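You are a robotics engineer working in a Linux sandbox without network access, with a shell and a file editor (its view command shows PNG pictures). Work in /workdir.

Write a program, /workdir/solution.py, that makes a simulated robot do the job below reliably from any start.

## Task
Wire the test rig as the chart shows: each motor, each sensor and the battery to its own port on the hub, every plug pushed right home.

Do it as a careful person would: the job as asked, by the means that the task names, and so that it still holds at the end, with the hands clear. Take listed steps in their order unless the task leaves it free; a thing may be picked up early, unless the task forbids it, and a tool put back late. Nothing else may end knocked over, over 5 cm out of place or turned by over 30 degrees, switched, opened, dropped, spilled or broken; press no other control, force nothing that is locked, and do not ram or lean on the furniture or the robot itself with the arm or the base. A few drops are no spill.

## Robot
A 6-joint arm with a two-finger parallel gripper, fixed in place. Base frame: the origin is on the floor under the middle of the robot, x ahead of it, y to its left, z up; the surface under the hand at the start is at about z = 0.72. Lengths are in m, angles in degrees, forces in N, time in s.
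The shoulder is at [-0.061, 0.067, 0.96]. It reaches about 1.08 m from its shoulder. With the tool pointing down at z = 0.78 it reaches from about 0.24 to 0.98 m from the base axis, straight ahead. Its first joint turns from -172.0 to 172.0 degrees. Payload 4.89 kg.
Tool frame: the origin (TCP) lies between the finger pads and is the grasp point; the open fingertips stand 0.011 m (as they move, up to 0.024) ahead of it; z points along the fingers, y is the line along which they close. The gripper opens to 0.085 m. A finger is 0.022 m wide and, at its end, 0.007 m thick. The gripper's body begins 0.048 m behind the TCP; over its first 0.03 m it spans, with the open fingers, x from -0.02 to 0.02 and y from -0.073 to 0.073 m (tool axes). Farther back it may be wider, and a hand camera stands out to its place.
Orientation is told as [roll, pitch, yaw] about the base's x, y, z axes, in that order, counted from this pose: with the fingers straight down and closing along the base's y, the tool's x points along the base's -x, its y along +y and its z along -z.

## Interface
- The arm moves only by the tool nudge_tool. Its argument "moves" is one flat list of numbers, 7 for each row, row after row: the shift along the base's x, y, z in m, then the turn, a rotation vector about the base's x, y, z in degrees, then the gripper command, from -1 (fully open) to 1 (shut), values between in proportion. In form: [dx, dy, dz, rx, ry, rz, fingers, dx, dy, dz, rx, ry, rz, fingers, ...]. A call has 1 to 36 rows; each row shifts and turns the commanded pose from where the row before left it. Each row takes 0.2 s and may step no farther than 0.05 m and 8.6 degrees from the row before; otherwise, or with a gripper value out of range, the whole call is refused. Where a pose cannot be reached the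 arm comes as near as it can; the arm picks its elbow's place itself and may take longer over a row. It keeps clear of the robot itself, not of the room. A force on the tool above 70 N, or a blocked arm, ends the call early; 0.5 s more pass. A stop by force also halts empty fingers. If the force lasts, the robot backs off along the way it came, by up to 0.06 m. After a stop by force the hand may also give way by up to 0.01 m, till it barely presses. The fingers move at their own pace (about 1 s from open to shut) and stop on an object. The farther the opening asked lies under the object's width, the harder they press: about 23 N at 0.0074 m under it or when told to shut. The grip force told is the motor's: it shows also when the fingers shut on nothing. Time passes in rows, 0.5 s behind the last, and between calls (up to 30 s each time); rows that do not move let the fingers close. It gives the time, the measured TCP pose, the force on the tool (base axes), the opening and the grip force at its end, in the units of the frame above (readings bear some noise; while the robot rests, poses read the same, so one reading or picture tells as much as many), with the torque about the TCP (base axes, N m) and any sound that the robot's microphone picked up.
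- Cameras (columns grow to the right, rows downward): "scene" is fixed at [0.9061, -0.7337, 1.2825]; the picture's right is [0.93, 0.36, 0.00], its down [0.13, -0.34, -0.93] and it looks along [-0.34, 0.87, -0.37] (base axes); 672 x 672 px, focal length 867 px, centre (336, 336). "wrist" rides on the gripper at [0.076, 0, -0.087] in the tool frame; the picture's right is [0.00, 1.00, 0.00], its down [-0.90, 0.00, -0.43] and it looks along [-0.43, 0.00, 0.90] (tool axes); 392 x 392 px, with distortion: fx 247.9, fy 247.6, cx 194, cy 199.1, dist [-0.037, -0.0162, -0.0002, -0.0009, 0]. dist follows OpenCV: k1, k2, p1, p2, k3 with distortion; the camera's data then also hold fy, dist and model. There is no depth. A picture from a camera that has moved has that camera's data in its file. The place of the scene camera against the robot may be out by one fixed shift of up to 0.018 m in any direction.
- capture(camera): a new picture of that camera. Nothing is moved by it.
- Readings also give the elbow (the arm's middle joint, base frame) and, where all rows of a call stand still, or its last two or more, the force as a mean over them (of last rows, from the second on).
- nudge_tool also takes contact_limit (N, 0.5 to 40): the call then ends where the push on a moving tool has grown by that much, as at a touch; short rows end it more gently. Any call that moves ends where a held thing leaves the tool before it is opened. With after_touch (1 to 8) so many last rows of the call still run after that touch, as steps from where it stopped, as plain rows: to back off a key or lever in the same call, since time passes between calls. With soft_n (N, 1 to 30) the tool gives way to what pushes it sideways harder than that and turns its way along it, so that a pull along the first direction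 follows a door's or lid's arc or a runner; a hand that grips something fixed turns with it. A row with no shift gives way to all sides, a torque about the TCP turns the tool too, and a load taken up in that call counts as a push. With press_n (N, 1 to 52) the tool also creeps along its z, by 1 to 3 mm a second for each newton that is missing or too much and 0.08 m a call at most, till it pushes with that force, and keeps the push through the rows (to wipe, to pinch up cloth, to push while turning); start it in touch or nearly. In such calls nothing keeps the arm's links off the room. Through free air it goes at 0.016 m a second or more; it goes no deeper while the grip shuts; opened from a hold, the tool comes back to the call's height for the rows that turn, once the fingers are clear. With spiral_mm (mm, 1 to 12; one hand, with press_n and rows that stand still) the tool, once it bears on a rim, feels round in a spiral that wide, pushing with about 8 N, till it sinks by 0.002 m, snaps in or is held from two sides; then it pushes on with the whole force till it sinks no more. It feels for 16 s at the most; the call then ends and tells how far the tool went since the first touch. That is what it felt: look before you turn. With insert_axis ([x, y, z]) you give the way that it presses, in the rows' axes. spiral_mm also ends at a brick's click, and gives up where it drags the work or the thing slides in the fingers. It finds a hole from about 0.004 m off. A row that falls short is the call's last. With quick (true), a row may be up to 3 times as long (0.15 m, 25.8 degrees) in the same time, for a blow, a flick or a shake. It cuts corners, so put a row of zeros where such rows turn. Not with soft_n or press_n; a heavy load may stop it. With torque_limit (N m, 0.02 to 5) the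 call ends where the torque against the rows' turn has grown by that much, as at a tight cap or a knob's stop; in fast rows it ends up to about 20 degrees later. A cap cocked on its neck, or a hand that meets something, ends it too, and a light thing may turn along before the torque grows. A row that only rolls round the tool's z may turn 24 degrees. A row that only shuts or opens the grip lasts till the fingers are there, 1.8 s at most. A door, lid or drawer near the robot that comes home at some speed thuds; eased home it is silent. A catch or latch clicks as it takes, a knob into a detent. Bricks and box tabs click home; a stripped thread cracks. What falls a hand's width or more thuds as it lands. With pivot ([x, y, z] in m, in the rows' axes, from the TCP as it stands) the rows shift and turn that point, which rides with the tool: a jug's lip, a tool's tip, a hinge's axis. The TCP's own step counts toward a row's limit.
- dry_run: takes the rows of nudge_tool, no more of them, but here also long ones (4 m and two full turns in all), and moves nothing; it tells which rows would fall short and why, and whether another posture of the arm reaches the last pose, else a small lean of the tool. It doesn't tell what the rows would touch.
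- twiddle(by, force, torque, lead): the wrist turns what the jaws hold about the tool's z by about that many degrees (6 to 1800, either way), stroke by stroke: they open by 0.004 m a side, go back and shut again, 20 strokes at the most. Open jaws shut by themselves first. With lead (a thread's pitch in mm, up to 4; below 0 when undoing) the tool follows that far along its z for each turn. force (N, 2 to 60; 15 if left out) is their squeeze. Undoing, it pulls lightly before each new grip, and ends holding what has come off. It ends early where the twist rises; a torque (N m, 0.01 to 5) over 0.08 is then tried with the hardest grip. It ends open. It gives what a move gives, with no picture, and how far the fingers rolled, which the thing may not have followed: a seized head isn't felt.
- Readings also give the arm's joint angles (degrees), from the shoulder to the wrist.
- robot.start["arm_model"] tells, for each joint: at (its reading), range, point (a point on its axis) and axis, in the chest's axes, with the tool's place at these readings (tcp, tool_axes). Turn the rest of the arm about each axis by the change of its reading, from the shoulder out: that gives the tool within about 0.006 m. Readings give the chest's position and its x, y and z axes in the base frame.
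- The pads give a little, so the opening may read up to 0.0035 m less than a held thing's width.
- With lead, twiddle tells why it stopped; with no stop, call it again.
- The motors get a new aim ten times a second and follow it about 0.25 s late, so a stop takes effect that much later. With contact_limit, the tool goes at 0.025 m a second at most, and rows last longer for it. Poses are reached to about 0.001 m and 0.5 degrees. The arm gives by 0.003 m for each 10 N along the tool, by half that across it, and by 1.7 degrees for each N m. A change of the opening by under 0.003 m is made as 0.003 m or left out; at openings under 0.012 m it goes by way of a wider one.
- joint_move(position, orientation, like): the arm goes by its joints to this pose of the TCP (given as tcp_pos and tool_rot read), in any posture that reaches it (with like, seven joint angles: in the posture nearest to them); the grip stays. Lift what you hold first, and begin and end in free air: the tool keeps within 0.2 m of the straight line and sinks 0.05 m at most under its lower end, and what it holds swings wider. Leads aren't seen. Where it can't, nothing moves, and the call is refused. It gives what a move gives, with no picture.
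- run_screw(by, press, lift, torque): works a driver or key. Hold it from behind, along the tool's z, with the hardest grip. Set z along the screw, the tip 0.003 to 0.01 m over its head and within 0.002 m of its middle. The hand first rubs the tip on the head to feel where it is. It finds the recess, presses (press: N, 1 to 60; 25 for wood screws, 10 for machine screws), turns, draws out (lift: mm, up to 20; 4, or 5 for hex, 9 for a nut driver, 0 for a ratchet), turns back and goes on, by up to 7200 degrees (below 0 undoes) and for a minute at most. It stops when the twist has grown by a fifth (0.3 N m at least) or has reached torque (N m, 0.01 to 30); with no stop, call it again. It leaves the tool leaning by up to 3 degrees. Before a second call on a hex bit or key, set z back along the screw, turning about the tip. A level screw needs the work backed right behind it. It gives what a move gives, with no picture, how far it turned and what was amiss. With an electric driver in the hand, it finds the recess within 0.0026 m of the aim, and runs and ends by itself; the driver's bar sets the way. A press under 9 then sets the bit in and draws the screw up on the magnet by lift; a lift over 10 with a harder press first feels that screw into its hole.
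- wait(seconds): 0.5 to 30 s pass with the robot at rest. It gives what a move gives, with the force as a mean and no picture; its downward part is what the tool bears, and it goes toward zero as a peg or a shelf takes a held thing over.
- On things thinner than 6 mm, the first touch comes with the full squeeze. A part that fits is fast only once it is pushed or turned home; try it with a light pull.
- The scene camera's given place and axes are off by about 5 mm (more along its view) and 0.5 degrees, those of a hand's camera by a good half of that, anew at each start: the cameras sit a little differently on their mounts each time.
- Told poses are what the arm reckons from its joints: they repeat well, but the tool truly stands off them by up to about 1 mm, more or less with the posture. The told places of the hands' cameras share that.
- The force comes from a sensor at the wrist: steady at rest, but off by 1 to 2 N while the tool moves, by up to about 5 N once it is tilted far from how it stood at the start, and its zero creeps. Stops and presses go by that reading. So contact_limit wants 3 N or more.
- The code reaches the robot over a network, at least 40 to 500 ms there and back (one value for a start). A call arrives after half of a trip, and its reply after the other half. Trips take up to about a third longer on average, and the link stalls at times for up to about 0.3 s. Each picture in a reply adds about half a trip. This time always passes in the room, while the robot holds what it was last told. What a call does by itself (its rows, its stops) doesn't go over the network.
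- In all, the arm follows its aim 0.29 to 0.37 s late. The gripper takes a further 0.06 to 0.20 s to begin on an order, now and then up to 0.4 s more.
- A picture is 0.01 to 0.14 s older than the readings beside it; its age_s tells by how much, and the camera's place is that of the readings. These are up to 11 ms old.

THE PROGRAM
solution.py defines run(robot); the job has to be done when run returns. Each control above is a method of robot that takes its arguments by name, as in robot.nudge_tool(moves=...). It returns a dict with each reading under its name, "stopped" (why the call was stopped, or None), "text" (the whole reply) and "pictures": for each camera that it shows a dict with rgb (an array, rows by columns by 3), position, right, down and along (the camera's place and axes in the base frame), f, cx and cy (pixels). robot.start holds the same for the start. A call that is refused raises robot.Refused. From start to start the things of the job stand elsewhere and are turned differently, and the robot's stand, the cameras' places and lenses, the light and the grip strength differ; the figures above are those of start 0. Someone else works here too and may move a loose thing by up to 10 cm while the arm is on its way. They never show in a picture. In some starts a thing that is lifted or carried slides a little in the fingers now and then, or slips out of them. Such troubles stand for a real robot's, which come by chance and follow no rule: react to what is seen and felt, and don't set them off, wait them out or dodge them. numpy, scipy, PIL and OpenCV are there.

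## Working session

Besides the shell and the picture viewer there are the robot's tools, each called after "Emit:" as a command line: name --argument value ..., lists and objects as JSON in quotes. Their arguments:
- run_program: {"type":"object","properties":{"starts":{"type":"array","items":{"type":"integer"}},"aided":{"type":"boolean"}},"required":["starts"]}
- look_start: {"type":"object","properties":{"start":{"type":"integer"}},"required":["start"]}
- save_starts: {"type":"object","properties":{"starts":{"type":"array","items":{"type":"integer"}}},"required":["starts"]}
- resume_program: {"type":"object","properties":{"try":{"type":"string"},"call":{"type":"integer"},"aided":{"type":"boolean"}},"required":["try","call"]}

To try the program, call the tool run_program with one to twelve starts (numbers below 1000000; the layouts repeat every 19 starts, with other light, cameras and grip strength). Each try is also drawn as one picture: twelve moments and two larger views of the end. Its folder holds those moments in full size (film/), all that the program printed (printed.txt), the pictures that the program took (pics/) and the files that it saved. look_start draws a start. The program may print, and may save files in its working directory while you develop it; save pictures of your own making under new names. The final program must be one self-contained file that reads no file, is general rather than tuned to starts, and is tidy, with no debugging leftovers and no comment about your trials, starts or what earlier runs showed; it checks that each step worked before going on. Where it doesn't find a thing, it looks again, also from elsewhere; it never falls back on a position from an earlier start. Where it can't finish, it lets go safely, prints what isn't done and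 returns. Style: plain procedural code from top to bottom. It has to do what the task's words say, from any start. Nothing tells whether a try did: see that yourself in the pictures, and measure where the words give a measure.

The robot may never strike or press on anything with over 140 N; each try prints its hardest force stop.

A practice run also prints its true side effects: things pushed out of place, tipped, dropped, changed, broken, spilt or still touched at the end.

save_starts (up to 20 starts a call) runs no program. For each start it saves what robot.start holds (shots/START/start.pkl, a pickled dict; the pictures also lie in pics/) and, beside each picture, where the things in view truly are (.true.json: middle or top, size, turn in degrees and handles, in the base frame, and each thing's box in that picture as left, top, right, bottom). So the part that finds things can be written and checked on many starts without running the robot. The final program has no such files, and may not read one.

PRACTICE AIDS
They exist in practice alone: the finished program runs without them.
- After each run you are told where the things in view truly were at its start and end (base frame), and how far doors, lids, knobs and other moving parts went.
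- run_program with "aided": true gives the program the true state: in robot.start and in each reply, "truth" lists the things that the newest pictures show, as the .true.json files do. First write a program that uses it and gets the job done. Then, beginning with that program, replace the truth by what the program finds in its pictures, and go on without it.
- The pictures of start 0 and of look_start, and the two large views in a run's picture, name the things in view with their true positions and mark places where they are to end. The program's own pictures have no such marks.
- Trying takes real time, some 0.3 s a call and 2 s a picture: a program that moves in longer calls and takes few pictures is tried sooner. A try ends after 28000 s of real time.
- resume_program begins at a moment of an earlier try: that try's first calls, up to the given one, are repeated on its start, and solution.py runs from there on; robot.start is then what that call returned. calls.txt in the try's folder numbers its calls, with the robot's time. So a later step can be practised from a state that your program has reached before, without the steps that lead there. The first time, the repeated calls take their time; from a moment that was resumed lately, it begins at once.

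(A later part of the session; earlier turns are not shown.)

```bash
cd /workdir; cat src/p6_pick.py
```

```text
# ---------------------------------------------------------------- taking hold of a plug

DEEP, SHALLOW = 0.0025, 0.0057      # the fingertips' height over a plug's underside
HOLD = -0.002                       # the grip's place along a plug


def hits_solid(job, plug, place, yaw, opening):
    """Whether the hand, its fingertips at this place, would meet the rig or another plug."""
    tips = [(x, side * (opening / 2 + out), up) for x in (-0.011, -0.004, 0.004, 0.011) for side in (-1, 1)
            for out, up in ((0.0, 0.0), (0.007, 0.0), (0.0, 0.009), (0.013, 0.009), (0.0, 0.022), (0.015, 0.022), (0.015, 0.035))]
    links = [(x, side * (opening / 2 + 0.028), 0.048) for x in (-0.017, 0.017) for side in (-1, 1)]
    points = place + np.array(tips + links) @ turn(yaw).T
    beside = (points[:, 1] < PORTS["LEFT"][0] + 0.06) & (points[:, 1] > PORTS["RANGE"][0] - 0.06)
    if (beside & (points[:, 0] > np.where(points[:, 2] < 0.006, -0.0135, -0.003)) & (points[:, 2] < 0.066)).any():
        return True
    for other in all_plugs(job):
        if other is not plug and np.linalg.norm(other["pose"][:2] - place[:2]) < 0.09:
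            x, y, z = ((points - other["pose"][:3]) @ turn(other["pose"][3])).T
            half = np.where(np.abs(x) < BODY[0] / 2 + 0.001, BODY[1] / 2 + 0.001, 0.006)
            if ((x > -0.023) & (x < BODY[0] / 2 + NOSE[other["colour"]]) & (np.abs(y) < half) & (z < BODY[2] / 2 + 0.001)).any():
                return True
    return False


def finger_clutter(job, views, place, yaw, alongs, inner, opening):
    """For each shift along the jaws, the area (mm2) of cable that the fingers would come down on."""
    xs = np.arange(min(alongs) - 0.012, max(alongs) + 0.0125, 0.002)
    ys = np.arange(inner, opening / 2 + 0.0085, 0.002)
    grid = np.stack(np.meshgrid(xs, np.append(ys, -ys), np.arange(0.0015, 0.034, 0.0025), indexing="ij"), -1)
    filled = np.clip((clutter_at(job, views, place + grid @ turn(yaw).T) - 0.45) / 0.2, 0, 1)
    areas = 4 * filled.max(2).sum(1)
    return np.array([areas[np.abs(xs - along) < 0.0121].sum() for along in alongs])


def plan_grip(job, views, plug, shallow_only=False):
    """The best way to get the fingers round a plug: they come down where it is free and slide to its middle."""
    pose, alongs, options = plug["pose"], np.arange(-0.030, 0.025, 0.002), []
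    for depth, opening in itertools.product((SHALLOW,) if shallow_only else (DEEP, SHALLOW), (0.026, 0.023)):
        tips = np.array([*pose[:2], max(pose[2] - BODY[2] / 2, 0.0) + depth])
        areas = finger_clutter(job, views, tips, pose[3], alongs, BODY[1] / 2 + 0.003, opening)
        free = np.array([not hits_solid(job, plug, tips + along * heading(pose[3]), pose[3], opening) for along in alongs])
        for i, along in enumerate(alongs):
            hold = float(np.clip(along, -0.008, HOLD))
            way = (alongs > min(along, hold) - 1e-6) & (alongs < max(along, hold) + 1e-6)
            if free[way].all() and (depth == SHALLOW or along == hold):
                cost = areas[i] + 0.1 * areas[way].max() + 500 * abs(hold - HOLD) + 300 * abs(along - hold)
                cost += 4 * (along != hold) + 4 * (along < hold) + 2 * (depth == SHALLOW) + 1.5 * (opening < 0.025)
                options.append(dict(cost=float(cost), along=along, hold=hold, tips=tips, opening=opening))
    return min(options, key=lambda option: option["cost"], default=dict(cost=np.inf))


def inspect(job, plug):
    """Looks closely at a loose plug and refines its pose; gives the views, or none if it is not there."""
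    x, y = plug["pose"][:2]
    views, side = [], np.sign(tool_pose(job)[1] - y)
    for ahead, aside in ((0.076, 0.075 * side), (0.076, 0.0), (0.076, -0.075 * side), (-0.02, 0.0)):
        move(job, (min(x + ahead, 0.04), y + aside, 0.11), width=FULL_OPEN, rest=1)
        views.append(look(job))
    fits = [fit_plug(job, views, plug["colour"], [x, y, z, plug["pose"][3], 0, roll], (0.003, 0.003, 0.002, 8, 6, 6))
            for z, roll in ((BODY[2] / 2, 0), (BODY[1] / 2, 90))]
    pose, share = fits[int(fits[1][1] > fits[0][1] + 0.1)]
    body = on_plug(pose, [(along, across, 0.005) for along in (-0.009, 0, 0.009) for across in (-0.005, 0.005)])
    if share < 0.3 or np.linalg.norm(pose[:2] - (x, y)) > 0.008 or np.median(clutter_at(job, views, body)) < 0.5:
        return []
    if abs(pose[2] - BODY[2] / 2) < 0.0013 and np.abs(pose[4:]).max() < 4.5:
        pose[2], pose[4:] = BODY[2] / 2, 0.0
    plug["pose"] = pose
    return views


def come_down(job, tips, yaw, opening):
    """Lowers the open fingers to a place; False if they met something on the way."""
    move(job, (*tips[:2], max(tool_pose(job)[2], 0.11)), yaw, width=opening)
    above = tips + [0, 0, TIP + 0.036]
    move(job, above, yaw, step=0.02, rest=1)
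    home_in(job, above, yaw)
    move(job, tips + [0, 0, TIP], yaw, step=0.005, contact_limit=4)
    return tool_pose(job)[2] < tips[2] + TIP + 0.003


def let_go(job, opening=0.026):
    set_grip(job, opening)
    rise(job, 0.11)


def wrist_yaw(job, place, yaw):
    """The tool's yaw for jaws across this heading: facing along it where the wrist allows, else the other way."""
    yaw = wrap(yaw)
    return yaw if wrist_allows(job, place, yaw) and abs(yaw) < 150 else wrap(yaw + 180)


def grip_plug(job, plug, grip):
    """Shuts the fingers on a plug as planned; gives the opening, 0 if the fingers did not get there."""
    yaw, way = wrist_yaw(job, plug["pose"], plug["pose"][3]), heading(plug["pose"][3])
    if not come_down(job, grip["tips"] + grip["along"] * way, yaw, grip["opening"]):
        return 0.0
    if grip["along"] != grip["hold"]:
        if not move(job, grip["tips"] + grip["hold"] * way + [0, 0, TIP], yaw, step=0.004, contact_limit=6):
            return 0.0
    return set_grip(job, 0.0)


def seen_in_hand(job, colour, held):
    """A held plug's pose in the tool's frame as the hand camera sees it, and the share of its outline that fits."""
    tool = tool_pose(job)
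    frame = dict(job, rig=np.array([*job["reply"]["tcp_pos"], tool[3] + job["rig"][3]]))
    view = dict(look(job), holding=True, hidden=np.zeros((1, 1)))
    del view["hidden"]
    lean = turn(0, tool[4])
    guess = [*(lean @ held[:3]), 0, held[4] + tool[4], 0]
    pose, share = fit_plug(frame, [view], colour, guess, (0.004, 0.0006, 0.004, 1.5, 8, 1.5), (0.006, 0.003, 0.0015))
    return np.array([*(pose[:3] @ lean), pose[3], pose[4] - tool[4], pose[5]]), share


def free_ground(job, plug, places):
    """How crowded the table is round each of these places, leaving out the plug's own end of its lead."""
    clutter = np.clip(2 * job["clutter"] - 0.6, 0, 1)
    own = np.vstack([on_plug(plug["pose"], [[0.008, 0, 0]])[:, :2], plug["cable"][:16]])
    cv2.polylines(clutter, [to_cell(own).astype(np.int32)], False, 0, 12)
    cv2.circle(clutter, to_cell(plug["pose"]).astype(int).tolist(), 19, 0, -1)
    crowded = sample(cv2.GaussianBlur(clutter, (0, 0), 17), to_cell(places))
    return crowded + 10 * (np.maximum(places[:, 0] + 0.07, 0) + np.maximum(-0.29 - places[:, 0], 0))


def put_down(job, plug, held):
    """Lays the held plug on free table nearby."""
    tool = tool_pose(job)
    places = np.array([(x, tool[1] + y) for x in np.arange(-0.2, -0.07, 0.02) for y in np.arange(-0.08, 0.081, 0.02)])
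    costs = free_ground(job, plug, places) + 0.3 * np.linalg.norm(places - tool[:2], axis=1)
    if plug["mate"]["port"]:
        costs += np.linalg.norm(places - cable_end(plug["mate"]), axis=1) > CABLE - 0.09
    place, yaw = places[costs.argmin()], tool[3]
    if abs(wrap(yaw - plug["pose"][3])) > 120 and tool[2] < 0.045:
        yaw -= np.clip(wrap(plug["pose"][3]), -90, 90)
    move(job, (min(tool[0], -0.06), tool[1], 0.07), tool[3], contact_limit=8)
    move(job, (*place, 0.07), yaw, contact_limit=8)
    plug["pose"] = np.array([*tool_pose(job)[:2], BODY[2] / 2, wrap(plug["pose"][3] + yaw - tool[3]), 0, 0])
    shift(job, (0, 0, max(BODY[2] / 2 - held[2], TIP + 0.002) - tool_pose(job)[2]), step=0.005, contact_limit=4)
    let_go(job, 0.03)


def roll_over(job, side):
    """Tips the held plug, which stood on its narrow side, onto its flat one."""
    tool = tool_pose(job)
    swing = turn(tool[3]) @ (turn(0, 0, 55 * side) - np.eye(3)) @ [0, 0, -0.018]
    back = np.array([min(tool[0], -0.09), tool[1], tool[2] + 0.02])
    move(job, back, tool[3], contact_limit=8)
    move(job, back - swing, tool[3], roll=55 * side, contact_limit=8)
    shift(job, (0, 0, -0.009), step=0.003, contact_limit=4)
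    set_grip(job, 0.034)
    shift(job, turn(tool[3], 0, 55 * side) @ [0, 0, 0.03], step=0.01)
    rise(job, 0.12)


def pull_free(job, views, plug, turn_number):
    """Draws a plug that cannot be gripped to free table by its own cable; False if that cannot be pinched."""
    cable, options = plug["cable"], []
    for i in range(3, min(len(cable) - 3, 22)):
        step = cable[i - 2] - cable[i + 2]
        yaw, tips = np.degrees(np.arctan2(step[1], step[0])), np.array([*cable[i], 0.0017])
        for opening in (0.016, 0.012):
            if not hits_solid(job, plug, tips, yaw, opening):
                area = finger_clutter(job, views, tips, yaw, [0.0], 0.0055, opening)[0]
                options.append((area + 1.5 * i + 4 * (opening < 0.014) + 20 * np.cos(1.3 * i + 2.1 * turn_number) * (turn_number > 0), i, yaw, opening))
    if not options:
        return False
    _, i, yaw, opening = min(options)
    swings = np.arange(-60, 61, 15) * (1.0 if i < 8 else 0.4)
    pulls = np.array([length * heading(yaw + 180 + swing) for length in (0.04, 0.06, 0.08, 0.1) for swing in swings])
    costs = free_ground(job, plug, plug["pose"][:2] + pulls[:, :2]) + 0.3 * np.linalg.norm(pulls, axis=1)
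    costs += 10 * np.maximum(cable[i, 0] + pulls[:, 0] + 0.05, 0)
    if plug["mate"]["port"]:
        costs += np.linalg.norm(cable[i] + pulls[:, :2] - cable_end(plug["mate"]), axis=1) > CABLE - i * STRIDE - 0.05
    pull, back = pulls[costs.argmin()], 0.02 * heading(yaw + 180)
    come_down(job, np.array([*cable[i], 0.0017]), wrist_yaw(job, plug["pose"][:3], yaw), opening)
    pinched = 0.001 < set_grip(job, 0.0) < 0.01
    if pinched:
        if shift(job, back + [0, 0, 0.005], step=0.005, contact_limit=6):
            shift(job, pull - back + [0, 0, 0.009], step=0.005, contact_limit=6)
        shift(job, (0, 0, TIP + 0.004 - tool_pose(job)[2]), step=0.005, contact_limit=4)
        plug["pose"] = plug["pose"] + [*(tool_pose(job)[:2] - cable[i]), 0, 0, 0, 0]
    let_go(job, 0.016)
    return pinched
```

```bash
cd /workdir; cat src/p7_insert.py src/p8_plan.py src/dbg_tail.py; cat off.py brief.py maps.py calls.py pics.py
```

```text
# ---------------------------------------------------------------- plugging in

CARRY_Z = 0.053
AIMS = ((0, 0), (0, 0.002), (0, -0.002), (0.002, 0), (-0.002, 0), (0, 0.004), (0, -0.004))


def holds_plug(job):
    return abs(job["reply"]["gripper_width"] - BODY[1]) < 0.0015


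def tool_for(held, centre):
    """The tool's place and pitch that put the held plug level at this centre, facing the rig."""
    return np.asarray(centre) - turn(0, -held[4]) @ [held[0], 0, held[2]], -held[4]


def carry(job, plug, held, name, shed):
    """Lifts the held plug and brings it in front of a port; False if it is lost or its cable catches."""
    if shed and not shift(job, -0.04 * heading(plug["pose"][3]) + [0, 0, 0.003], step=0.005, contact_limit=7):
        return False
    tool = tool_pose(job)
    height = CARRY_Z - held[2]
    goal, pitch = tool_for(held, (-0.07, PORTS[name][0], CARRY_Z))
    stops = [((*tool[:2], height), tool[3], 0.0), (goal, 0.0, pitch)]
    if tool[0] > -0.05:
        stops.insert(1, ((-0.06, tool[1], height), tool[3], 0.0))
    stops.append((tool_for(held, (-BODY[0] / 2 - NOSE[plug["colour"]] - 0.01, PORTS[name][0], PORT_Z + 0.004))[0], 0.0, pitch))
    for place, yaw, pitch in stops:
        if not (move(job, place, yaw, pitch, step=0.005, contact_limit=6) and holds_plug(job)):
            return False
    return True


def ease_off(job):
    """Takes back the push of the hand."""
    for _ in range(5):
        push = -tool_force(job)[0]
        if push < 3.0:
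            break
        shift(job, (-push / 4500, 0, 0), rest=1)


def push_home(job, colour, held, name):
    """Pushes the plug along the port's axis; True once it has snapped in and goes no farther."""
    def gap():
        tool = tool_pose(job)
        return -(tool[0] + (turn(0, tool[4]) @ held[:3])[0] + BODY[0] / 2)

    job["heard"] = ""
    shift(job, (gap() + 0.009, 0, 0), step=0.002, contact_limit=21)
    if "snap" not in job["heard"] and gap() < NOSE[colour] - 0.003:
        shift(job, (gap() + 0.012, 0, 0), step=0.002, contact_limit=float(np.clip(33 + tool_force(job)[0], 5, 33)))
    if "snap" not in job["heard"]:
        return False
    shift(job, (0.008, 0, 0), step=0.001, contact_limit=float(np.clip(22 + tool_force(job)[0], 4, 22)))
    ease_off(job)
    return True


def insert(job, plug, held, bias, name):
    """Aims the held plug at a port and pushes it home, trying round the aim if it misses; True once it is seated."""
    colour = plug["colour"]
    for aside, up in AIMS:
        seen, share = seen_in_hand(job, colour, held + bias)
        slid = seen - bias - held
        note("   aim", aside, up, "slid", (slid * [1e3, 1e3, 1e3, 1, 1, 1]).round(1), round(share, 2))
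        if not holds_plug(job) or share < 0.25:
            return False
        if np.linalg.norm(slid[[0, 2]]) > 0.0018 or abs(slid[4]) > 5:
            held[[0, 2, 4]] += slid[[0, 2, 4]]
        if held[0] < -0.001 or held[0] > 0.016 or held[2] < -TIP - 0.002 or abs(held[4]) > 22:
            return False
        place, pitch = tool_for(held, (-BODY[0] / 2 - NOSE[colour] - 0.004, PORTS[name][0] + aside, PORT_Z + up))
        move(job, place, 0.0, pitch, step=0.004, rest=1, contact_limit=6)
        home_in(job, place, 0.0, pitch)
        if push_home(job, colour, held, name):
            return True
        ease_off(job)
        shift(job, (place[0] - 0.003 - tool_pose(job)[0], 0, 0), step=0.003, rest=1)
    return False


def plug_in(job, plug, name):
    """One go at bringing a loose plug into a port, or at least into a better place for it."""
    views = inspect(job, plug)
    if not views:
        note("  not there")
        return
    tries = job["tries"][name] = job["tries"].get(name, 0) + 1
    crowded = any(abs(PORTS[other][0] - PORTS[name][0]) < 0.04 for other in job["seated"])
    grip = plan_grip(job, views, plug, crowded)
    note("  pose", (plug["pose"] * [1e3, 1e3, 1e3, 1, 1, 1]).round(1), {k: np.round(v, 4).tolist() for k, v in grip.items() if k != "tips"})
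    plug["stirred"] = plug["mate"]["stirred"] = True
    if grip["cost"] > 25 + 15 * (tries - 1) or job["fumbled"] == name:
        job["fumbled"] = None
        pulled = pull_free(job, views, plug, tries - 1)
        note("  pulled", pulled)
        if pulled or grip["cost"] == np.inf:
            return
    ahead = on_plug(plug["pose"], list(itertools.product(np.arange(0.018, 0.03, 0.002), (-0.012, -0.008, 0.008, 0.012), (0.004, 0.009))))
    shed = grip["along"] < grip["hold"] or clutter_at(job, views, ahead).max() > 0.6
    opening = grip_plug(job, plug, grip)
    tool = tool_pose(job)
    held = np.array([*((plug["pose"][:3] - tool[:3]) @ turn(*tool[3:])), 0.0, plug["pose"][4] - tool[4], 0.0]) * [1, 0, 1, 1, 1, 1]
    note("  opening", opening, "held", (held * [1e3, 1e3, 1e3, 1, 1, 1]).round(1), "shed", shed)
    if abs(opening - BODY[2]) < 0.0012:
        roll_over(job, 1)
    elif not holds_plug(job):
        job["fumbled"] = name
        let_go(job, grip["opening"])
    elif abs(wrap(tool[3] - plug["pose"][3])) > 90:
        put_down(job, plug, held)
    else:
        seen, share = seen_in_hand(job, plug["colour"], held)
        note("  bias", ((seen - held) * [1e3, 1e3, 1e3, 1, 1, 1]).round(1), round(share, 2))
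        if share < 0.25 or np.abs(seen - held)[:3].max() > 0.005:
            let_go(job, grip["opening"])
        elif carry(job, plug, held, name, shed) and insert(job, plug, held, seen - held, name):
            plug["port"], plug["pose"] = name, seated_pose(name)
            job["seated"].append(name)
            let_go(job, 0.0235)
        elif job["reply"]["gripper_width"] > 0.01:
            note("  put down", job["reply"]["stopped"])
            plug["pose"] = tool_pose(job) * [1, 1, 1, 1, 0, 0]
            put_down(job, plug, held)
        else:
            note("  lost", job["reply"]["stopped"])
            plug["pose"] = tool_pose(job) * [1, 1, 0, 1, 0, 0]
            let_go(job)


# ---------------------------------------------------------------- the order of the work

def hanging_loop(link):
    """Points along which a lead will about lie once it joins two ports."""
    first, second = (PORTS[name][0] for name in link)
    depth = np.sqrt((CABLE / 2) ** 2 - (0.6 * (second - first)) ** 2) * 0.95
    along = np.linspace(0, np.pi, 60)
    loop = np.column_stack([-0.037 - depth * np.sin(along), first + (second - first) * (1 - np.cos(along)) / 2])
    return np.vstack([loop, list(itertools.product((-0.01, -0.025), (first, second)))])


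def left_end_first(plug):
    """A lead's plugs, first the one that goes to the left port if the cable is to lie without a curl."""
    steps = np.diff(plug["cable"], axis=0)
    if len(steps) * STRIDE < CABLE / 2:
        left = plug["pose"][1] > plug["mate"]["pose"][1]
    else:
        angles = np.degrees(np.unwrap(np.arctan2(steps[:, 1], steps[:, 0])))
        left = angles[-1] - angles[0] + wrap(plug["pose"][3]) - wrap(plug["mate"]["pose"][3]) > 0
    return (plug, plug["mate"]) if left else (plug["mate"], plug)


def next_step(job, links):
    """The plug to move next and its port: the free end of a lead that is begun, else the handiest new lead."""
    partner = dict(links + [link[::-1] for link in links])
    loose = [plug for plug in all_plugs(job) if not plug["port"]]
    for plug in loose:
        name = partner.get(plug["mate"]["port"])
        if name and job["tries"].get(name, 0) < MOST_TRIES:
            return plug, name
    trouble = {id(plug): min(plan_grip(job, nearest_views(job, job["views"], plug["pose"], 4), plug)["cost"], 60) / 15 for plug in loose}
    options = []
    for colour in (BLUE, RED, YELLOW):
        leads = [left_end_first(plug) for plug in loose
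                 if plug["colour"] == colour and plug["mate"]["pose"] is not None and not plug["mate"]["port"] and id(plug) < id(plug["mate"])]
        free = [sorted(link, key=lambda name: -PORTS[name][0]) for link in links if PORTS[link[0]][1] == colour
                and not any(name in job["seated"] or job["tries"].get(name, 0) >= MOST_TRIES for name in link)]
        count = min(len(leads), len(free))
        for chosen, order in itertools.product(itertools.permutations(leads, count), itertools.permutations(free, count)) if count else ():
            ways = np.array([[PORTS[name][0] - plug["pose"][1] for plug, name in zip(*pair)] for pair in zip(chosen, order)])
            lead, link = chosen[0], order[0]
            loop = hanging_loop(link)
            cost = 25 * (ways ** 2).sum() + trouble[id(lead[0])] + trouble[id(lead[1])]
            cost -= 25 * min((np.array([[PORTS[name][0] - plug["pose"][1] for plug, name in zip(*pair)] for pair in zip(chosen, other)]) ** 2).sum()
                             for other in itertools.permutations(free, count))
            for plug in loose:
                near = np.linalg.norm(loop - plug["pose"][:2], axis=1).min()
                cost += 0 if any(plug is end for end in lead) else np.exp(-(near / 0.03) ** 2) * (3 if plug["pose"][0] > -0.055 else 1.2)
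            for end in (0, 1):
                mate = lead[1 - end]["pose"]
                crossing = max(0.0, ways[0, end] * (-1, 1)[end])
                covering = 2 * (abs(mate[1] - PORTS[link[end]][0]) < 0.03) * (2 if mate[0] > -0.06 else 0.5)
                extra = 20 * crossing + 2 * abs(ways[0, end]) + covering + 0.5 * (trouble[id(lead[end])] - trouble[id(lead[1 - end])])
                options.append((cost + extra + 0.7 * job["tries"].get(link[end], 0), lead[end], link[end]))
    return min(options, key=lambda option: option[0])[1:] if options else None


MOST_TRIES = 9


def run(robot):
    job = dict(robot=robot, reply=robot.start, rig=np.array([0.0, 0.0, TABLE_Z, 0.0]), mount=np.zeros(6), width=FULL_OPEN,
               heard="", seated=[], plugs={}, odds={}, tries={}, fumbled=None)
    views = find_rig(job)
    if not views or not calibrate(job, views):
        print("Not done: the rig was not found, so nothing is wired.")
        return
    move(job, (-0.1, 0.1, 0.2))
    links = read_chart(job)
    if not links:
        print("Not done: the chart could not be read, so nothing is wired.")
        return
    note(links, job["rig"].round(4))
    move(job, (-0.1, 0.1, 0.22))
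    colours = (BLUE, RED, YELLOW)
    for _ in range(50):
        survey(job, colours)
        step = next_step(job, links)
        if not step:
            break
        plug, name = step
        note(f"t={job['reply']['t']:.0f}", name, (plug["pose"][:2] * 1000).round())
        plug_in(job, plug, name)
        unfinished = tuple(colour for colour in (BLUE, RED, YELLOW) if colour == plug["colour"] or set(ports_of(colour)) - set(job["seated"]))
        colours = (plug["colour"],) if len(job["seated"]) % 2 else unfinished
    note("seated", len(job["seated"]), f"t={job['reply']['t']:.0f}")
    move(job, (-0.2, 0.0, 0.3), width=FULL_OPEN)


LOG = []
def note(*a):
    print(f"[{len(LOG) - 1}]", *a, flush=True)

def show_map(t):
    t=np.clip(t,0,1);im=np.full(t.shape,40.,np.float32)
    for c,rgb in enumerate(((70,130,255),(255,40,40),(255,230,0))): im=im*(1-t[...,c:c+1])+t[...,c:c+1]*np.array(rgb)
    return im.astype(np.uint8)

_build, _survey, _LAST = build_map, survey, {}
def build_map(job, views):
    _LAST["s"] = _build(job, views)
    return _LAST["s"]
def survey(job, colours):
    import pickle, time
    t0 = time.process_time()
    _survey(job, colours)
    im = show_map(from_above(_LAST["s"]) * 0.7)
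    txt = ""
    for c in colours:
        P = job["plugs"][c]; o = sorted(job["odds"][c].items(), key=lambda kv: kv[1])
        txt += " %s%s m%s" % ("BRY"[c], [round(p.get("sureness", 0), 1) for p in P if not p["port"]], round(o[1][1]) if len(o) > 1 else "")
        for (i, j), col in zip(o[0][0], ((255,255,255),(0,255,0),(255,0,255))):
            for p in (P[i], P[j]):
                if p["pose"] is None: continue
                cv2.polylines(im,[(to_cell(on_plug(p['pose'],[[-.014,-.009,0],[.014,-.009,0],[.02,0,0],[.014,.009,0],[-.014,.009,0]]))*16).astype(np.int32)],True,col,1,cv2.LINE_AA,4)
                cv2.polylines(im,[(to_cell(p["cable"])*16).astype(np.int32)],False,col,1,cv2.LINE_AA,4)
    cv2.putText(im, str(len(LOG) - 1), (140, 420), 0, 0.8, (255, 255, 255), 2)
    cv2.imwrite("map_%04d.png" % (len(LOG) - 1), im[..., ::-1])
    pickle.dump({k: v for k, v in job.items() if k not in ("robot", "views", "clutter")}, open("job_%04d.pkl" % (len(LOG) - 1), "wb"))
    note("survey", len(job["views"]), txt, "cpu %.0f" % (time.process_time() - t0))

_run = run
def run(robot):
    import pickle, time
    cv2.setNumThreads(1)
    out = open("log.pkl", "wb")
    def keep(item):
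        LOG.append(item[0]); pickle.dump(item, out); out.flush()
    keep(("start", {}, dict(robot.start)))
    class Rec:
        start = robot.start
        Refused = robot.Refused
        def __getattr__(self, name):
            def f(**k):
                r = getattr(robot, name)(**k)
                d = dict(r)
                if d.get("pictures"):
                    d["pictures"] = {c: dict(p, rgb=cv2.imencode(".jpg", np.ascontiguousarray(p["rgb"]), [cv2.IMWRITE_JPEG_QUALITY, 97, cv2.IMWRITE_JPEG_SAMPLING_FACTOR, cv2.IMWRITE_JPEG_SAMPLING_FACTOR_444])[1]) for c, p in d["pictures"].items()}
                keep((name, k, d))
                return r
            return f
    t0 = time.time()
    try:
        _run(Rec())
    finally:
        print("real", round(time.time() - t0), "cpu", round(time.process_time()))
import pickle,time,glob,sys,os
for f in sorted(glob.glob('/workdir/src/p[0-9]*.py')): exec(compile(open(f).read(),f,'exec'))
np.set_printoptions(precision=4,suppress=True,linewidth=200)
cv2.setNumThreads(1)
from sheet import sheet
def note(*a): print(*a)
def load_old(d):
    L=pickle.load(open(d+'/log.pkl','rb'));rig,mount=pickle.load(open(d+'/cal.pkl','rb'))
    job=dict(rig=rig,mount=mount,seated=[],plugs={},odds={},tries={});V=[];w=0.085
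    for n,k,r in L:
        if 'gripper_width' in r: w=r['gripper_width']
        if n=='capture' and k['camera']=='wrist': V.append((r['pictures']['wrist'],w))
    return job,V,L
def read_log(d):
    f=open(d+'/log.pkl','rb');L=[]
    while True:
        try: L.append(pickle.load(f))
        except Exception: return L
def pic(L,i):
    c,p=list(L[i][2]['pictures'].items())[0]
    return dict(p,rgb=cv2.imdecode(p['rgb'],1))
def last_reply(L,i):
    while 'tcp_pos' not in L[i][2]: i-=1
    return L[i][2]
def job_at(d,i):
    fs=sorted(glob.glob(d+'/job_*.pkl'));fs=[f for f in fs if int(f[-8:-4])<=i] or fs[:1]
    return pickle.load(open(fs[-1],'rb'))
def view_at(job,L,i):
    class R:
        def capture(s,camera): return dict(pictures={camera:pic(L,i)})
    return look(dict(job,robot=R(),reply=last_reply(L,i)),L[i][1]['camera'])
def caps(L,a,b): return [i for i in range(a,min(b+1,len(L))) if L[i][0]=='capture']
def show_map(t):
    t=np.clip(t,0,1);im=np.full(t.shape,40.,np.float32)
    for c,rgb in enumerate(((70,130,255),(255,40,40),(255,230,0))): im=im*(1-t[...,c:c+1])+t[...,c:c+1]*np.array(rgb)
    return im.astype(np.uint8)
import sys,re
f=sys.argv[1];a=int(sys.argv[2]) if len(sys.argv)>2 else 0;b=int(sys.argv[3]) if len(sys.argv)>3 else 1e9
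import os
p=f+'/notes.txt' if os.path.exists(f+'/notes.txt') else f+'/printed.txt'
out=''
for l in open(p):
    m=re.match(r'\[(\d+)\] +(.*)',l)
    if not m or not a<=int(m[1])<=b: continue
    t=re.sub(r'\s+',' ',m[2]).replace('[ ','[').replace(' ]',']')
    if t.startswith('survey'): out+='\n'+m[1]+' '+re.sub(r' cpu.*','',t[7:])
    elif t.startswith('t='): out+=' | '+t.split()[1]
    elif t.startswith('pose'): 
        v=re.findall(r'-?[\d.]+(?:e-?\d+)?|inf',t);out+=' (%s) c%s'%(' '.join('%.0f'%float(x) for x in v[:6]),'%.0f'%float(v[6]))+(' a%.0f h%.0f'%(float(v[7])*1e3,float(v[8])*1e3) if len(v)>8 else '')
    elif t.startswith('opening'): out+=' w%.1f'%(float(t.split()[1])*1e3)+(' shed' if 'True' in t else '')
    elif t.startswith('bias'): out+=' b'+t.split()[-1]
    elif t.startswith('aim'): out+=' A'
    else: out+=' '+t[:34]
print(out)
import sys,glob,cv2,numpy as np
d=sys.argv[1];a,b=int(sys.argv[2]),int(sys.argv[3]);x0,x1=(int(sys.argv[4]),int(sys.argv[5])) if len(sys.argv)>4 else (130,1130)
fs=[f for f in sorted(glob.glob(d+'/map_*.png')) if a<=int(f[-8:-4])<=b];o=[]
for f in fs:
    im=cv2.imread(f);im[395:430,130:230]=40;im=im[15:345,x0:x1].copy();cv2.putText(im,f[-8:-4],(5,320),0,0.7,(255,255,255),2);im[-1]=200;im[:,-1]=200;o.append(im)
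n=max(1,2000//(x1-x0))
while len(o)%n:o.append(o[0]*0)
im=np.vstack([np.hstack(o[i:i+n]) for i in range(0,len(o),n)]);cv2.imwrite('v/a.png',im);print(len(fs),im.shape)
exec(open('off.py').read())
d=sys.argv[1];L=read_log(d)
for i in range(int(sys.argv[2]),int(sys.argv[3])+1):
    n,k,r=L[i]
    if n=='nudge_tool':
        job=job_at(d,i);job['reply']=r
        x=[l[:90] for l in r['text'].splitlines() if not l.startswith(('t:','tcp','tool_rot','contact_f','mean f','moment','gripper_w','grasp_f','joint','elbow','chest','stopped in row'))]
        print(i,'%.0f'%r['t'],' '.join('%.1f'%v for v in tool_pose(job)*[1e3,1e3,1e3,1,1,1]),'F',' '.join('%.0f'%v for v in tool_force(job)),'w%.1f'%(r['gripper_width']*1e3),k.get('contact_limit',''),'STOP '+r['stopped'][15:50] if r['stopped'] else '',*x)
    else: print(i,n)
exec(open('off.py').read())
# usage: pics.py n half run:call[:cx:cy] ...
n=int(sys.argv[1]);h=int(sys.argv[2]);ims=[];Ls={}
for a in sys.argv[3:]:
    p=a.split(':');d=glob.glob('runs/'+p[0])[0] if '_' in p[0] else d
    if '_' in p[0]: p=p[1:]
    if d not in Ls: Ls[d]=read_log(d)
    i=int(p[0])
    while Ls[d][i][0]!='capture': i+=1
    cx,cy=(int(p[1]),int(p[2])) if len(p)>2 else (196,196)
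    cx,cy=np.clip([cx,cy],h,392-h)
    im=cv2.resize(pic(Ls[d],i)['rgb'][cy-h:cy+h,cx-h:cx+h][::-1,::-1],(392,392),interpolation=cv2.INTER_CUBIC)
    cv2.putText(im,d[-2:]+':'+str(i),(5,25),0,0.7,(255,255,255),2);ims.append(im)
sheet(ims,n)
```

View /workdir/start0/pics/000_scene.png

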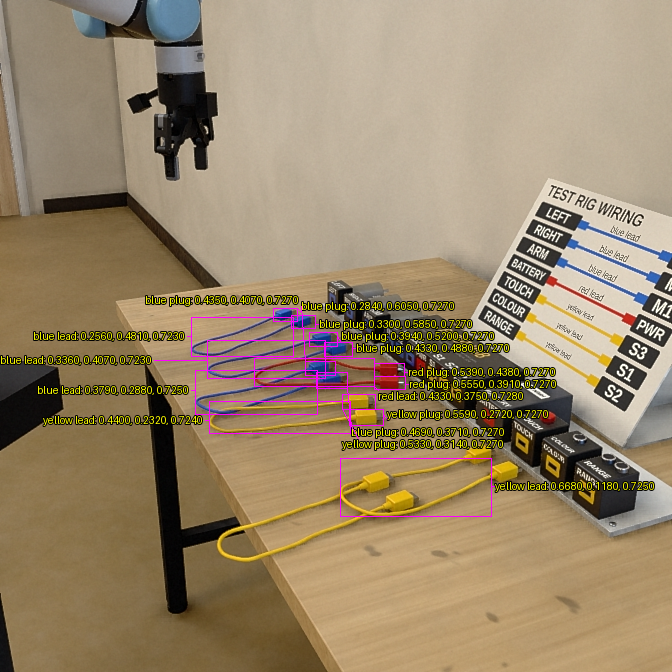

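```bash
cd /workdir; ls runs; ls runs/008_start2 | head -30; ls runs/008_start2/film; python3 brief.py runs/008_start2; python3 brief.py runs/008_start12; cat exp_base.py | head -60; cat sheet.py
```

```text
002_start0
003_start0
004_start0
005_start0
006_start0
006_start1
006_start12
006_start13
006_start15
006_start2
006_start4
006_start9
007_start0
008_start0
008_start12
008_start15
008_start2
calls.txt
film
film.png
job_0058.pkl
job_0097.pkl
job_0146.pkl
job_0185.pkl
job_0236.pkl
job_0275.pkl
job_0326.pkl
job_0368.pkl
job_0418.pkl
job_0459.pkl
job_0499.pkl
job_0534.pkl
job_0584.pkl
job_0625.pkl
job_0657.pkl
job_0695.pkl
job_0728.pkl
job_0801.pkl
job_0843.pkl
job_0880.pkl
job_0921.pkl
log.pkl
map_0058.png
map_0097.png
map_0146.png
map_0185.png
map_0236.png
00_0s.png
01_51s.png
02_87s.png
03_155s.png
04_256s.png
05_356s.png
06_557s.png
07_732s.png
08_908s.png
09_1125s.png
10_1317s.png
11_1561s.png
 [('LEFT', 'M2'), ('RIGHT', 'M3'), 
58 10 B[3.6, 3.6, 3.6, 3.5, 3.5, 3.5] m60 R[3.2, 3.2] m Y[3.2, 3.1, 3.1, 3.1, 3.0, 3.0] m36 | TOUCH (-67 -253 8 1 0 0) c1 a-4 h-4 w18.0 b0.87 A
97 8 Y[3.2, 3.1, 3.1, 2.6, 2.5] m8 | S3 (-54 -200 8 -7 0 0) c1 a-4 h-4 w18.0 b0.96 A
146 12 B[3.6, 3.6, 3.6, 3.5, 3.5, 3.3] m60 R[3.2, 3.2] m Y[3.1, 3.1, 3.1, 3.0] m43 | PWR (-41 12 8 -1 0 0) c1 a-4 h-4 w18.0 b0.83 A
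185 6 R[3.3] m | BATTERY (-42 -38 8 2 0 0) c1 a-4 h-4 w18.0 b0.9 A
236 12 B[3.6, 3.6, 3.6, 3.5, 3.5, 3.3] m60 R[] m Y[3.1, 3.1, 3.1, 3.0] m60 | ARM (-101 96 8 -17 0 0) c1 a-4 h-4 w18.0 b0.98 A
275 8 B[3.6, 3.5, 3.5, 3.5, 3.2] m48 | M1 (-115 47 8 -14 0 0) c1 a-4 h-4 w18.0 b0.92 A
326 12 B[3.6, 3.5, 3.4, 3.3] m60 Y[3.1, 3.1, 3.1, 3.0] m60 | COLOUR (-151 -332 8 23 0 0) c1 a-4 h-4 w18.0 b0.97 A
368 8 Y[3.1, 3.0, 3.0] m55 | S1 (-164 -263 8 55 0 0) c3 a-4 h-4 w18.0 shed b0.98 A
418 12 B[3.6, 3.5, 3.4, 3.3] m60 Y[3.0, 2.8] m60 | RANGE (-78 -144 8 25 0 0) c1 a-4 h-4 w18.0 b0.93 A
459 8 Y[2.4] m60 | S2 (-95 -99 8 23 0 0) c45 a-26 h-8 pulled False w2.9 shed
499 8 Y[2.7] m60 | S2 (-75 -55 8 47 0 0) c9 a4 h-2 pulled True
534 8 Y[3.2] m60 | S2 (-112 -39 8 68 0 0) c3 a-4 h-4 w18.0 b1.0 A
584 12 B[3.6, 3.5, 3.4, 3.2] m60 Y[] m60 | M2 (-53 310 8 -28 0 0) c3 a-4 h-4 w18.0 b1.0 A
625 8 B[3.5, 3.1, 3.1] m60 | LEFT (-33 341 8 49 0 0) cinf pulled True
657 6 B[3.5, 3.0, 2.9] m60 | LEFT (-71 346 8 57 0 0) c1 a-4 h-4 w18.0 b0.87 A
695 6 B[3.4, 3.2] m60 | M3 (-150 112 8 -16 0 0) cinf pulled True
728 6 B[3.5, 3.3] m60 | M3 (-226 110 12 8 -5 11) c16 a-10 h-8 w19.2 shed b0.84 A A A A A A A put down None
801 6 B[3.6, 2.8] m60 | M3 (-72 34 8 3 0 0) c3 a-4 h-4 w18.0 b0.97 A
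843 8 B[3.1] m60 | RIGHT (-174 151 8 31 0 0) c18 a-14 h-8 w18.0 shed b0.84 put down stopped in row 9: the for
880 8 B[3.2] m60 | RIGHT (-182 125 8 87 0 0) c9 a0 h-2 w18.0 b0.89 A
921 8 B[] m60 seated 14 t=1552
 [('LEFT', 'M2'), ('RIGHT', 'M3'), 
58 10 B[3.6, 3.6, 3.6, 3.6, 3.6, 3.6] m53 R[3.3, 3.3] m Y[3.2, 3.2, 3.1, 3.1, 3.0, 2.4] m60 | BATTERY (-112 -15 8 7 0 0) c1 a-4 h-4 w18.1 b0.97 A
93 6 R[3.4] m | PWR (-114 34 8 46 0 0) c3 a-4 h-4 w18.1 b0.99 A
140 12 B[3.6, 3.6, 3.6, 3.6, 3.5, 3.5] m48 R[] m Y[3.2, 3.2, 3.2, 3.1, 3.0, 2.6] m60 | RIGHT (-118 221 8 -29 0 0) c1 a-4 h-4 w18.1 b0.98 A
178 6 B[3.6, 3.6, 3.6, 3.6, 3.6] m49 | M3 (-142 176 8 -23 0 0) c3 a-4 h-4 w18.1 b0.99 A
226 12 B[3.6, 3.6, 3.6, 3.4] m50 Y[3.2, 3.2, 3.2, 3.1, 3.0, 2.6] m60 | ARM (-119 130 8 2 0 0) c2 a-4 h-4 w18.1 b1.0 A
262 6 B[3.6, 3.6, 3.4] m33 | M1 (-117 80 8 2 0 0) c16 a-8 h-8 w18.1 b1.0
291 6 B[3.6, 3.6, 3.1] m51 | M1 (-107 81 8 -16 0 0) c29 a24 h-2 w18.1 b1.0
320 6 B[3.6, 3.6, 3.2] m51 | M1 (-103 79 8 -16 0 0) c24 a24 h-2 w18.1 b1.0 A
368 12 B[3.6, 3.6] m51 Y[3.2, 3.2, 3.2, 3.1, 3.0, 2.6] m60 | COLOUR (-170 -233 8 22 0 0) c1 a-4 h-4 w18.1 b0.86 A
408 8 Y[3.2, 3.2, 3.0, 2.5, 2.4] m52 | S1 (-188 -186 8 24 3 -5) c17 a20 h-2 w18.1 shed b0.9
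441 8 Y[3.2, 3.2, 3.0, 2.8, 2.6] m49 | S1 (-175 -181 8 53 0 0) c11 a-8 h-8 w18.1 b0.98 A A
499 12 B[3.6, 3.6] m52 Y[3.2, 3.2, 2.9, 2.8] m53 | LEFT (-111 329 8 69 0 0) c1 a-4 h-4 w18.1 b0.84 A
534 6 B[3.4] m60 | M2 (-46 328 8 44 0 0) c30 a-30 h-8 pulled True
565 6 B[3.5] m60 | M2 (-54 277 8 9 0 0) c4 a-4 h-4 w0.0
591 6 B[3.6] m60 | M2 (-54 277 8 9 0 0) c4 a-4 h-4 pulled True
621 6 B[3.6] m60 | M2 (-77 270 8 -9 0 0) c5 a-8 h-8 w18.1 b0.99 A
671 12 B[] m60 Y[3.2, 3.2, 2.9, 2.8] m60 | RANGE (-152 -358 8 26 0 0) c1 a-4 h-4 w18.1 b0.95 A
713 8 Y[3.2, 3.0, 2.9] m52 | S2 (-141 -226 8 34 0 0) c11 a0 h-2 w0.0
743 8 Y[3.2, 3.1, 3.0] m52 | S2 (-137 -218 8 54 0 0) c10 a2 h-2 pulled True
777 8 Y[3.2, 3.1, 3.0] m57 | S2 (-182 -254 8 66 0 0) c3 a-4 h-4 w18.1 b1.0 A
819 8 Y[3.0, 3.0] m60 | TOUCH (-88 -139 8 18 0 0) c17 a10 h-2 w18.1 b0.79 A
862 8 Y[2.5] m60 | S3 (-108 -94 8 23 0 0) c94 a-8 h-8 pulled True
896 8 Y[3.1] m60 | S3 (-186 -99 8 52 0 0) c3 a-4 h-4 w18.1 b0.97 A
935 8 Y[] m60 seated 14 t=1534
import numpy as np, time, pickle
from scipy.spatial.transform import Rotation as Rot
np.set_printoptions(precision=2,suppress=True,linewidth=200)
RIG=np.array([0.59601,0.41351,0]);H=45.05
RR=Rot.from_euler('z',H,degrees=True)
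PY=dict(zip('LEFT RIGHT ARM M1 M2 M3 PWR S1 S2 S3 BATTERY TOUCH COLOUR RANGE'.split(),np.array([332,257,182,102,68,34,0,-34,-68,-102,-185,-260,-322,-384])/1000))
def W(x,y,z): return RR.apply([x,y,z])+RIG
def U(p): return RR.inv().apply(np.array(p)-RIG)
st={}
def init(robot):
    st.update(robot=robot,r=robot.start,p=np.array(robot.start['tcp_pos']),R=Rot.from_euler('xyz',robot.start['tool_rot'],degrees=True),g=-1,log=[])
def G(w): return float(np.clip(1-2*w/0.085,-1,1))
def call(rows,**k):
    r=st['robot'].nudge_tool(moves=[float(x) for x in rows],**k);st['r']=r
    if r['stopped'] or 'press_n' in k:
        st['p']=np.array(r['tcp_pos']);st['R']=Rot.from_euler('xyz',r['tool_rot'],degrees=True)
    return r
def go(p,yaw,g=None,step=0.03,still=1,**k):
    if g is not None: st['g']=g
    R=Rot.from_euler('xyz',[0,0,yaw],degrees=True)
    d=np.array(p)-st['p']; rv=(R*st['R'].inv()).as_rotvec(degrees=True)
    n=int(min(33,max(1,np.ceil(np.linalg.norm(d)/step),np.ceil(np.linalg.norm(rv)/8))))
    st['p']=np.array(p);st['R']=R
    return call([*d/n,*rv/n,st['g']]*n+[0,0,0,0,0,0,st['g']]*still,**k)
def shift(d,still=1,n=1,**k):
    st['p']=st['p']+d
    return call([*np.array(d)/n,0,0,0,st['g']]*n+[0,0,0,0,0,0,st['g']]*still,**k)
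def grip(g):
    st['g']=g;return call([0,0,0,0,0,0,g])
def say(tag):
    r=st['r'];x=[l for l in r['text'].split('\n') if not any(l.startswith(k) for k in ('t:','tcp_pos','tool_rot','contact_force','moment','gripper_w','grasp_f','joint','elbow','chest'))]
    print(tag,'p',U(r['tcp_pos'])*1000,'F',RR.inv().apply(r['contact_force']),'M',RR.inv().apply(r['moment']),r['tool_rot'],r['gripper_width'],r['grasp_force'],x)
def pic(cam='wrist'):
    c=st['robot'].capture(camera=cam);st['log'].append((dict(st['r']),dict(c)));pickle.dump(st['log'],open('log.pkl','wb'));return c
def pick(p,yaw,z=0.7455):
    go([*p,0.80],yaw,G(0.034));go([*p,0.76],yaw);go([*p,z],yaw,contact_limit=5);say('down');grip(1);say('shut');pic()
    return st['r']['tcp_pos'][2]-0.7278
import sys,pickle,cv2,numpy as np
def sheet(ims,n,out='v/a.png',size=392):
    ims=[cv2.resize(np.ascontiguousarray(x),(size,size),interpolation=cv2.INTER_CUBIC if x.shape[0]<size else cv2.INTER_AREA) for x in ims]
    while len(ims)%n: ims.append(ims[0]*0)
    cv2.imwrite(out,np.vstack([np.hstack(ims[i:i+n]) for i in range(0,len(ims),n)])[...,::-1])
```

```bash
cd /workdir; python3 - <<'E'
import cv2,numpy as np
a=cv2.imread('runs/008_start2/map_0921.png')[15:345,130:1130];b=cv2.imread('runs/008_start12/map_0935.png')[15:345,130:1130]
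c=cv2.imread('runs/008_start2/film/11_1561s.png');print(c.shape)
import glob
d=cv2.imread(sorted(glob.glob('runs/008_start12/film/*'))[-1]);print(glob.glob('runs/008_start12/film/*'),d.shape)
cv2.imwrite('v/a.png',np.hstack([c,d]))
E
ls runs/008_start2 | grep -v -e job_ -e map_; cat runs/008_start2/calls.txt | tail -3
```

```text
(400, 640, 3)
['runs/008_start12/film/11_1541s.png', 'runs/008_start12/film/09_1078s.png', 'runs/008_start12/film/06_500s.png', 'runs/008_start12/film/01_51s.png', 'runs/008_start12/film/05_355s.png', 'runs/008_start12/film/08_870s.png', 'runs/008_start12/film/00_0s.png', 'runs/008_start12/film/07_734s.png', 'runs/008_start12/film/02_87s.png', 'runs/008_start12/film/03_161s.png', 'runs/008_start12/film/04_226s.png', 'runs/008_start12/film/10_1260s.png'] (400, 640, 3)
calls.txt
film
film.png
log.pkl
pics
printed.txt
solution.py
920 1552.0 s nudge_tool
921 1552.2 s capture
922 1560.7 s nudge_tool
```

View /workdir/runs/008_start2/film.png

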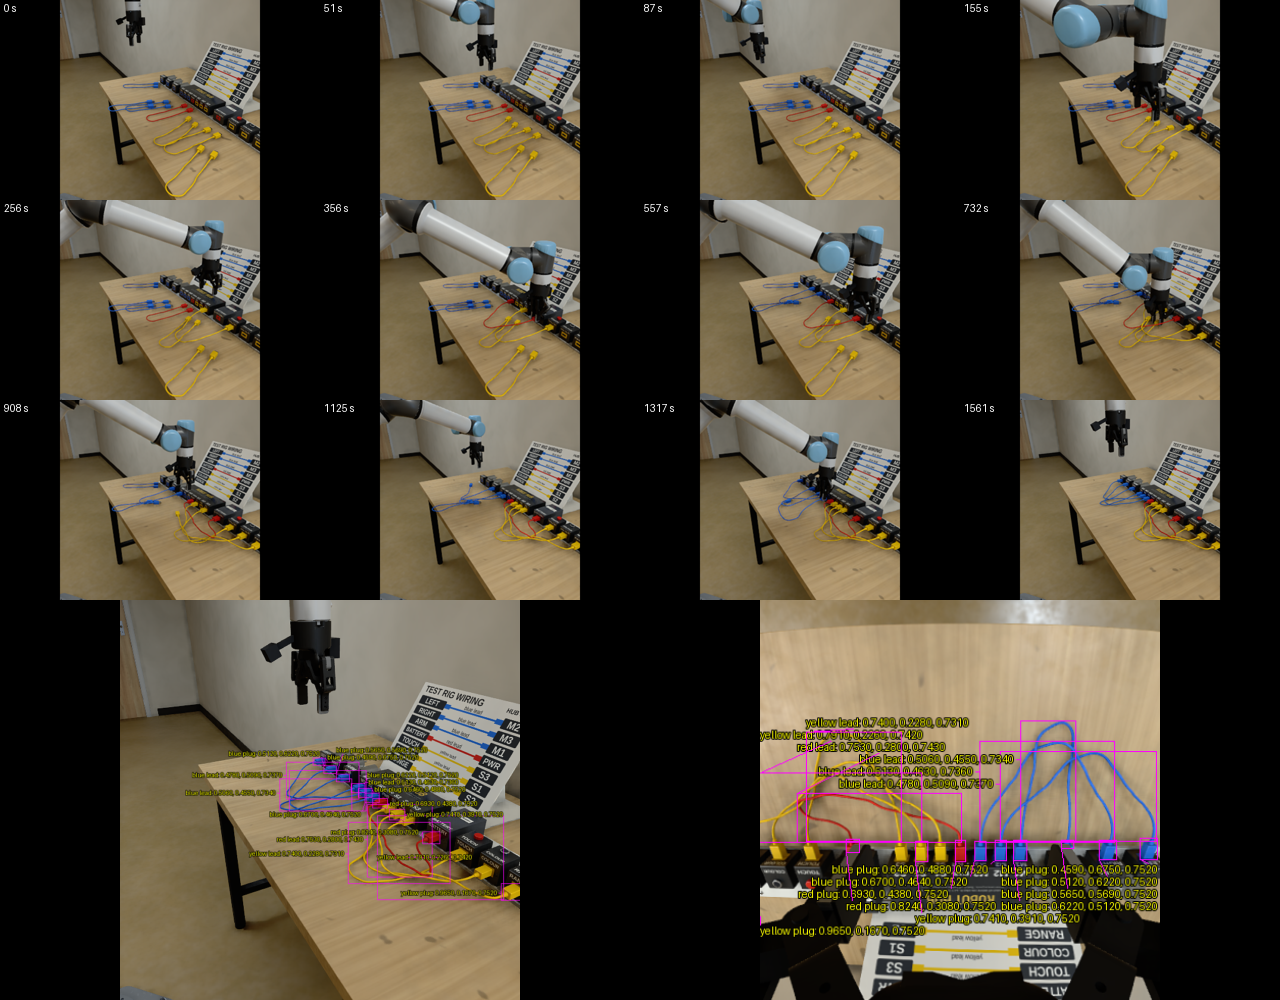

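```bash
cd /workdir; python3 - <<'E'
import pickle,glob,numpy as np
np.set_printoptions(precision=4,suppress=True,linewidth=200)
for s in range(0,19,3):
    d=pickle.load(open(f'shots/{s}/start.pkl','rb'))
    m=d['arm_model']
    if s==0: print(d.keys());print(m)
    print(s,d['chest position'],d['tcp_pos'],d['joint angles'])
E
```

```text
dict_keys(['stopped', 'text', 't', 'tcp_pos', 'tool_rot', 'contact_force', 'moment', 'gripper_width', 'grasp_force', 'joint angles', 'elbow', 'chest position', 'chest axes', 'pictures', 'arm_model'])
{'at': [61.02, 1.25, 0.0, 108.78, 109.97, 89.95, 60.89], 'range': [[-170.0, 170.0], [-95.0, 112.0], [0.0, 0.0], [2.0, 164.0], [-66.0, 273.0], [-170.0, 170.0], [-175.0, 175.0]], 'point': [[0.06, 0.0, 0.0], [-0.0607, 0.0669, 0.0], [-0.0607, 0.0669, 0.0], [0.0584, 0.0115, 0.4249], [0.2368, 0.3337, 0.2906], [0.1257, 0.3952, 0.2906], [0.174, 0.4826, 0.1905]], 'axis': [[0.0, 0.0, 1.0], [-0.8748, 0.4845, 0.0], [0.0, 0.0, 0.0], [-0.8748, 0.4845, 0.0], [0.8748, -0.4845, 0.0], [-0.4845, -0.8748, 0.0011], [-0.0013, -0.0006, -1.0]], 'slides': [False, False, False, False, False, False, False], 'tcp': [0.1738, 0.4826, 0.0484], 'tool_axes': [[-1.0, -0.0022, 0.0013], [-0.0022, 1.0, -0.0006], [-0.0013, -0.0006, -1.0]]}
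0 [-0.0001, -0.0, 0.9599] [0.1736, 0.4827, 1.0084] [61.0, 1.3, 0.0, 108.8, 110.0, 89.9, 60.9]
3 [0.0001, 0.0001, 0.96] [0.4979, 0.4028, 1.0856] [29.5, 12.3, 0.0, 84.7, 96.9, 89.9, 29.5]
6 [0.0001, -0.0, 0.96] [0.4667, 0.3195, 1.0306] [23.1, 3.2, 0.0, 103.3, 106.5, 89.9, 23.1]
9 [-0.0, 0.0001, 0.96] [0.4528, 0.2204, 1.0671] [12.0, -7.5, 0.0, 108.1, 100.7, 90.0, 12.0]
12 [-0.0002, 0.0, 0.96] [0.5548, -0.0808, 1.0788] [-24.8, -0.5, 0.0, 100.0, 99.5, 90.0, -24.8]
15 [0.0, 0.0001, 0.9598] [0.5543, -0.0826, 1.0808] [-25.0, -0.6, 0.0, 99.7, 99.2, 90.0, -25.1]
18 [0.0001, -0.0001, 0.9599] [0.5823, -0.1157, 1.0083] [-27.0, 6.6, 0.0, 103.1, 109.7, 90.0, -27.0]
```

```bash
cd /workdir; python3 brief.py runs/008_start0 | head -24; python3 maps.py runs/008_start0 330 700 560 1130
```

```text
 [('LEFT', 'M2'), ('RIGHT', 'M3'), 
58 10 B[3.6, 3.5, 3.5, 3.5, 3.4, 2.9] m60 R[3.3, 3.3] m Y[3.1, 3.1, 3.1, 3.0, 2.7, 2.4] m60 | S1 (-115 -24 8 -15 0 0) c1 a-4 h-4 w17.9 b1.0 A
97 8 Y[3.1, 3.1, 3.0, 2.6, 2.6] m54 | COLOUR (-87 -104 8 -8 0 0) c1 a-4 h-4 w17.9 b1.0 A
147 10 B[3.6, 3.5, 3.5, 3.5, 2.8, 2.7] m50 R[3.3, 3.3] m Y[3.1, 3.0, 2.6, 2.4] m60 | M1 (-64 169 8 6 0 0) c1 a-4 h-4 w17.9 b1.0 A
189 8 B[3.5, 3.5, 3.5, 2.8, 2.6] m52 | ARM (-69 218 8 8 0 0) c1 a-4 h-4 w17.9 b1.0 A
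235 10 B[3.5, 3.5, 2.8, 2.7] m60 R[3.3, 3.3] m Y[3.1, 3.0, 2.7, 2.4] m60 | S2 (-40 -226 8 6 0 0) c3 a-4 h-4 w17.9 b0.98 A
298 18 Y[3.0, 2.1, 2.0] m45 | RANGE (-36 -276 8 4 0 0) c1 a-4 h-4 w17.9 b0.97 A
369 22 B[3.5, 3.5, 2.8, 2.3] m60 R[3.3, 3.3] m Y[1.9, 1.6] m60 | BATTERY (-44 11 8 -14 0 0) c1 a-4 h-4 w17.9 b0.93 A
409 6 R[3.3] m | PWR (-30 77 8 10 0 0) cinf pulled True
439 6 R[3.3] m | PWR (-110 158 8 72 0 0) c4 a-6 h-6 w17.9 shed b0.96 A
509 22 B[3.5, 3.5, 3.0, 2.8] m60 R[] m Y[1.9, 1.6] m60 | M2 (-69 309 8 20 0 0) c3 a-4 h-4 w17.9 b0.99 A
549 8 B[3.5, 2.9, 2.6] m60 | LEFT (-86 351 8 54 0 0) c1 a-4 h-4 w17.9 b1.0 A
619 22 B[3.0, 2.7] m60 Y[1.9, 1.7] m60 | TOUCH (-168 -233 8 -160 0 0) cinf pulled True
681 22 B[2.6, 2.2] m60 Y[2.9, 2.2] m45 | S3 (-174 -215 8 15 0 0) c46 a-30 h-8 pulled True
722 10 B[2.7, 2.4] m60 Y[3.0, 2.9] m60 | TOUCH (-168 -233 8 19 0 0) c1 a-4 h-4 w17.9 shed b0.94 A
765 8 Y[3.0] m60 | S3 (-182 -153 8 65 0 0) c3 a-4 h-4 w17.9 shed b1.0 A
812 10 B[2.6, 2.3] m60 Y[] m60 | RIGHT (-135 0 8 99 0 0) cinf pulled True
850 10 B[3.5, 3.1] m60 | RIGHT (-142 -57 8 98 0 0) c1 a-4 h-4 w17.9 b0.98 A
897 10 B[2.9] m60 | M3 (-11 22 9 87 5 -4) cinf pulled True
930 8 B[2.9] m60 | M3 (-12 25 8 86 0 0) cinf pulled True
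964 8 B[3.4] m60 | M3 (-29 -55 9 -28 4 3) cinf pulled True
1000 8 B[3.6] m60 | M3 (-86 -24 8 -25 0 0) c3 a-4 h-4 w17.9 b1.0 A
1043 8 B[] m60 seated 14 t=1600
7 (990, 1710, 3)
```

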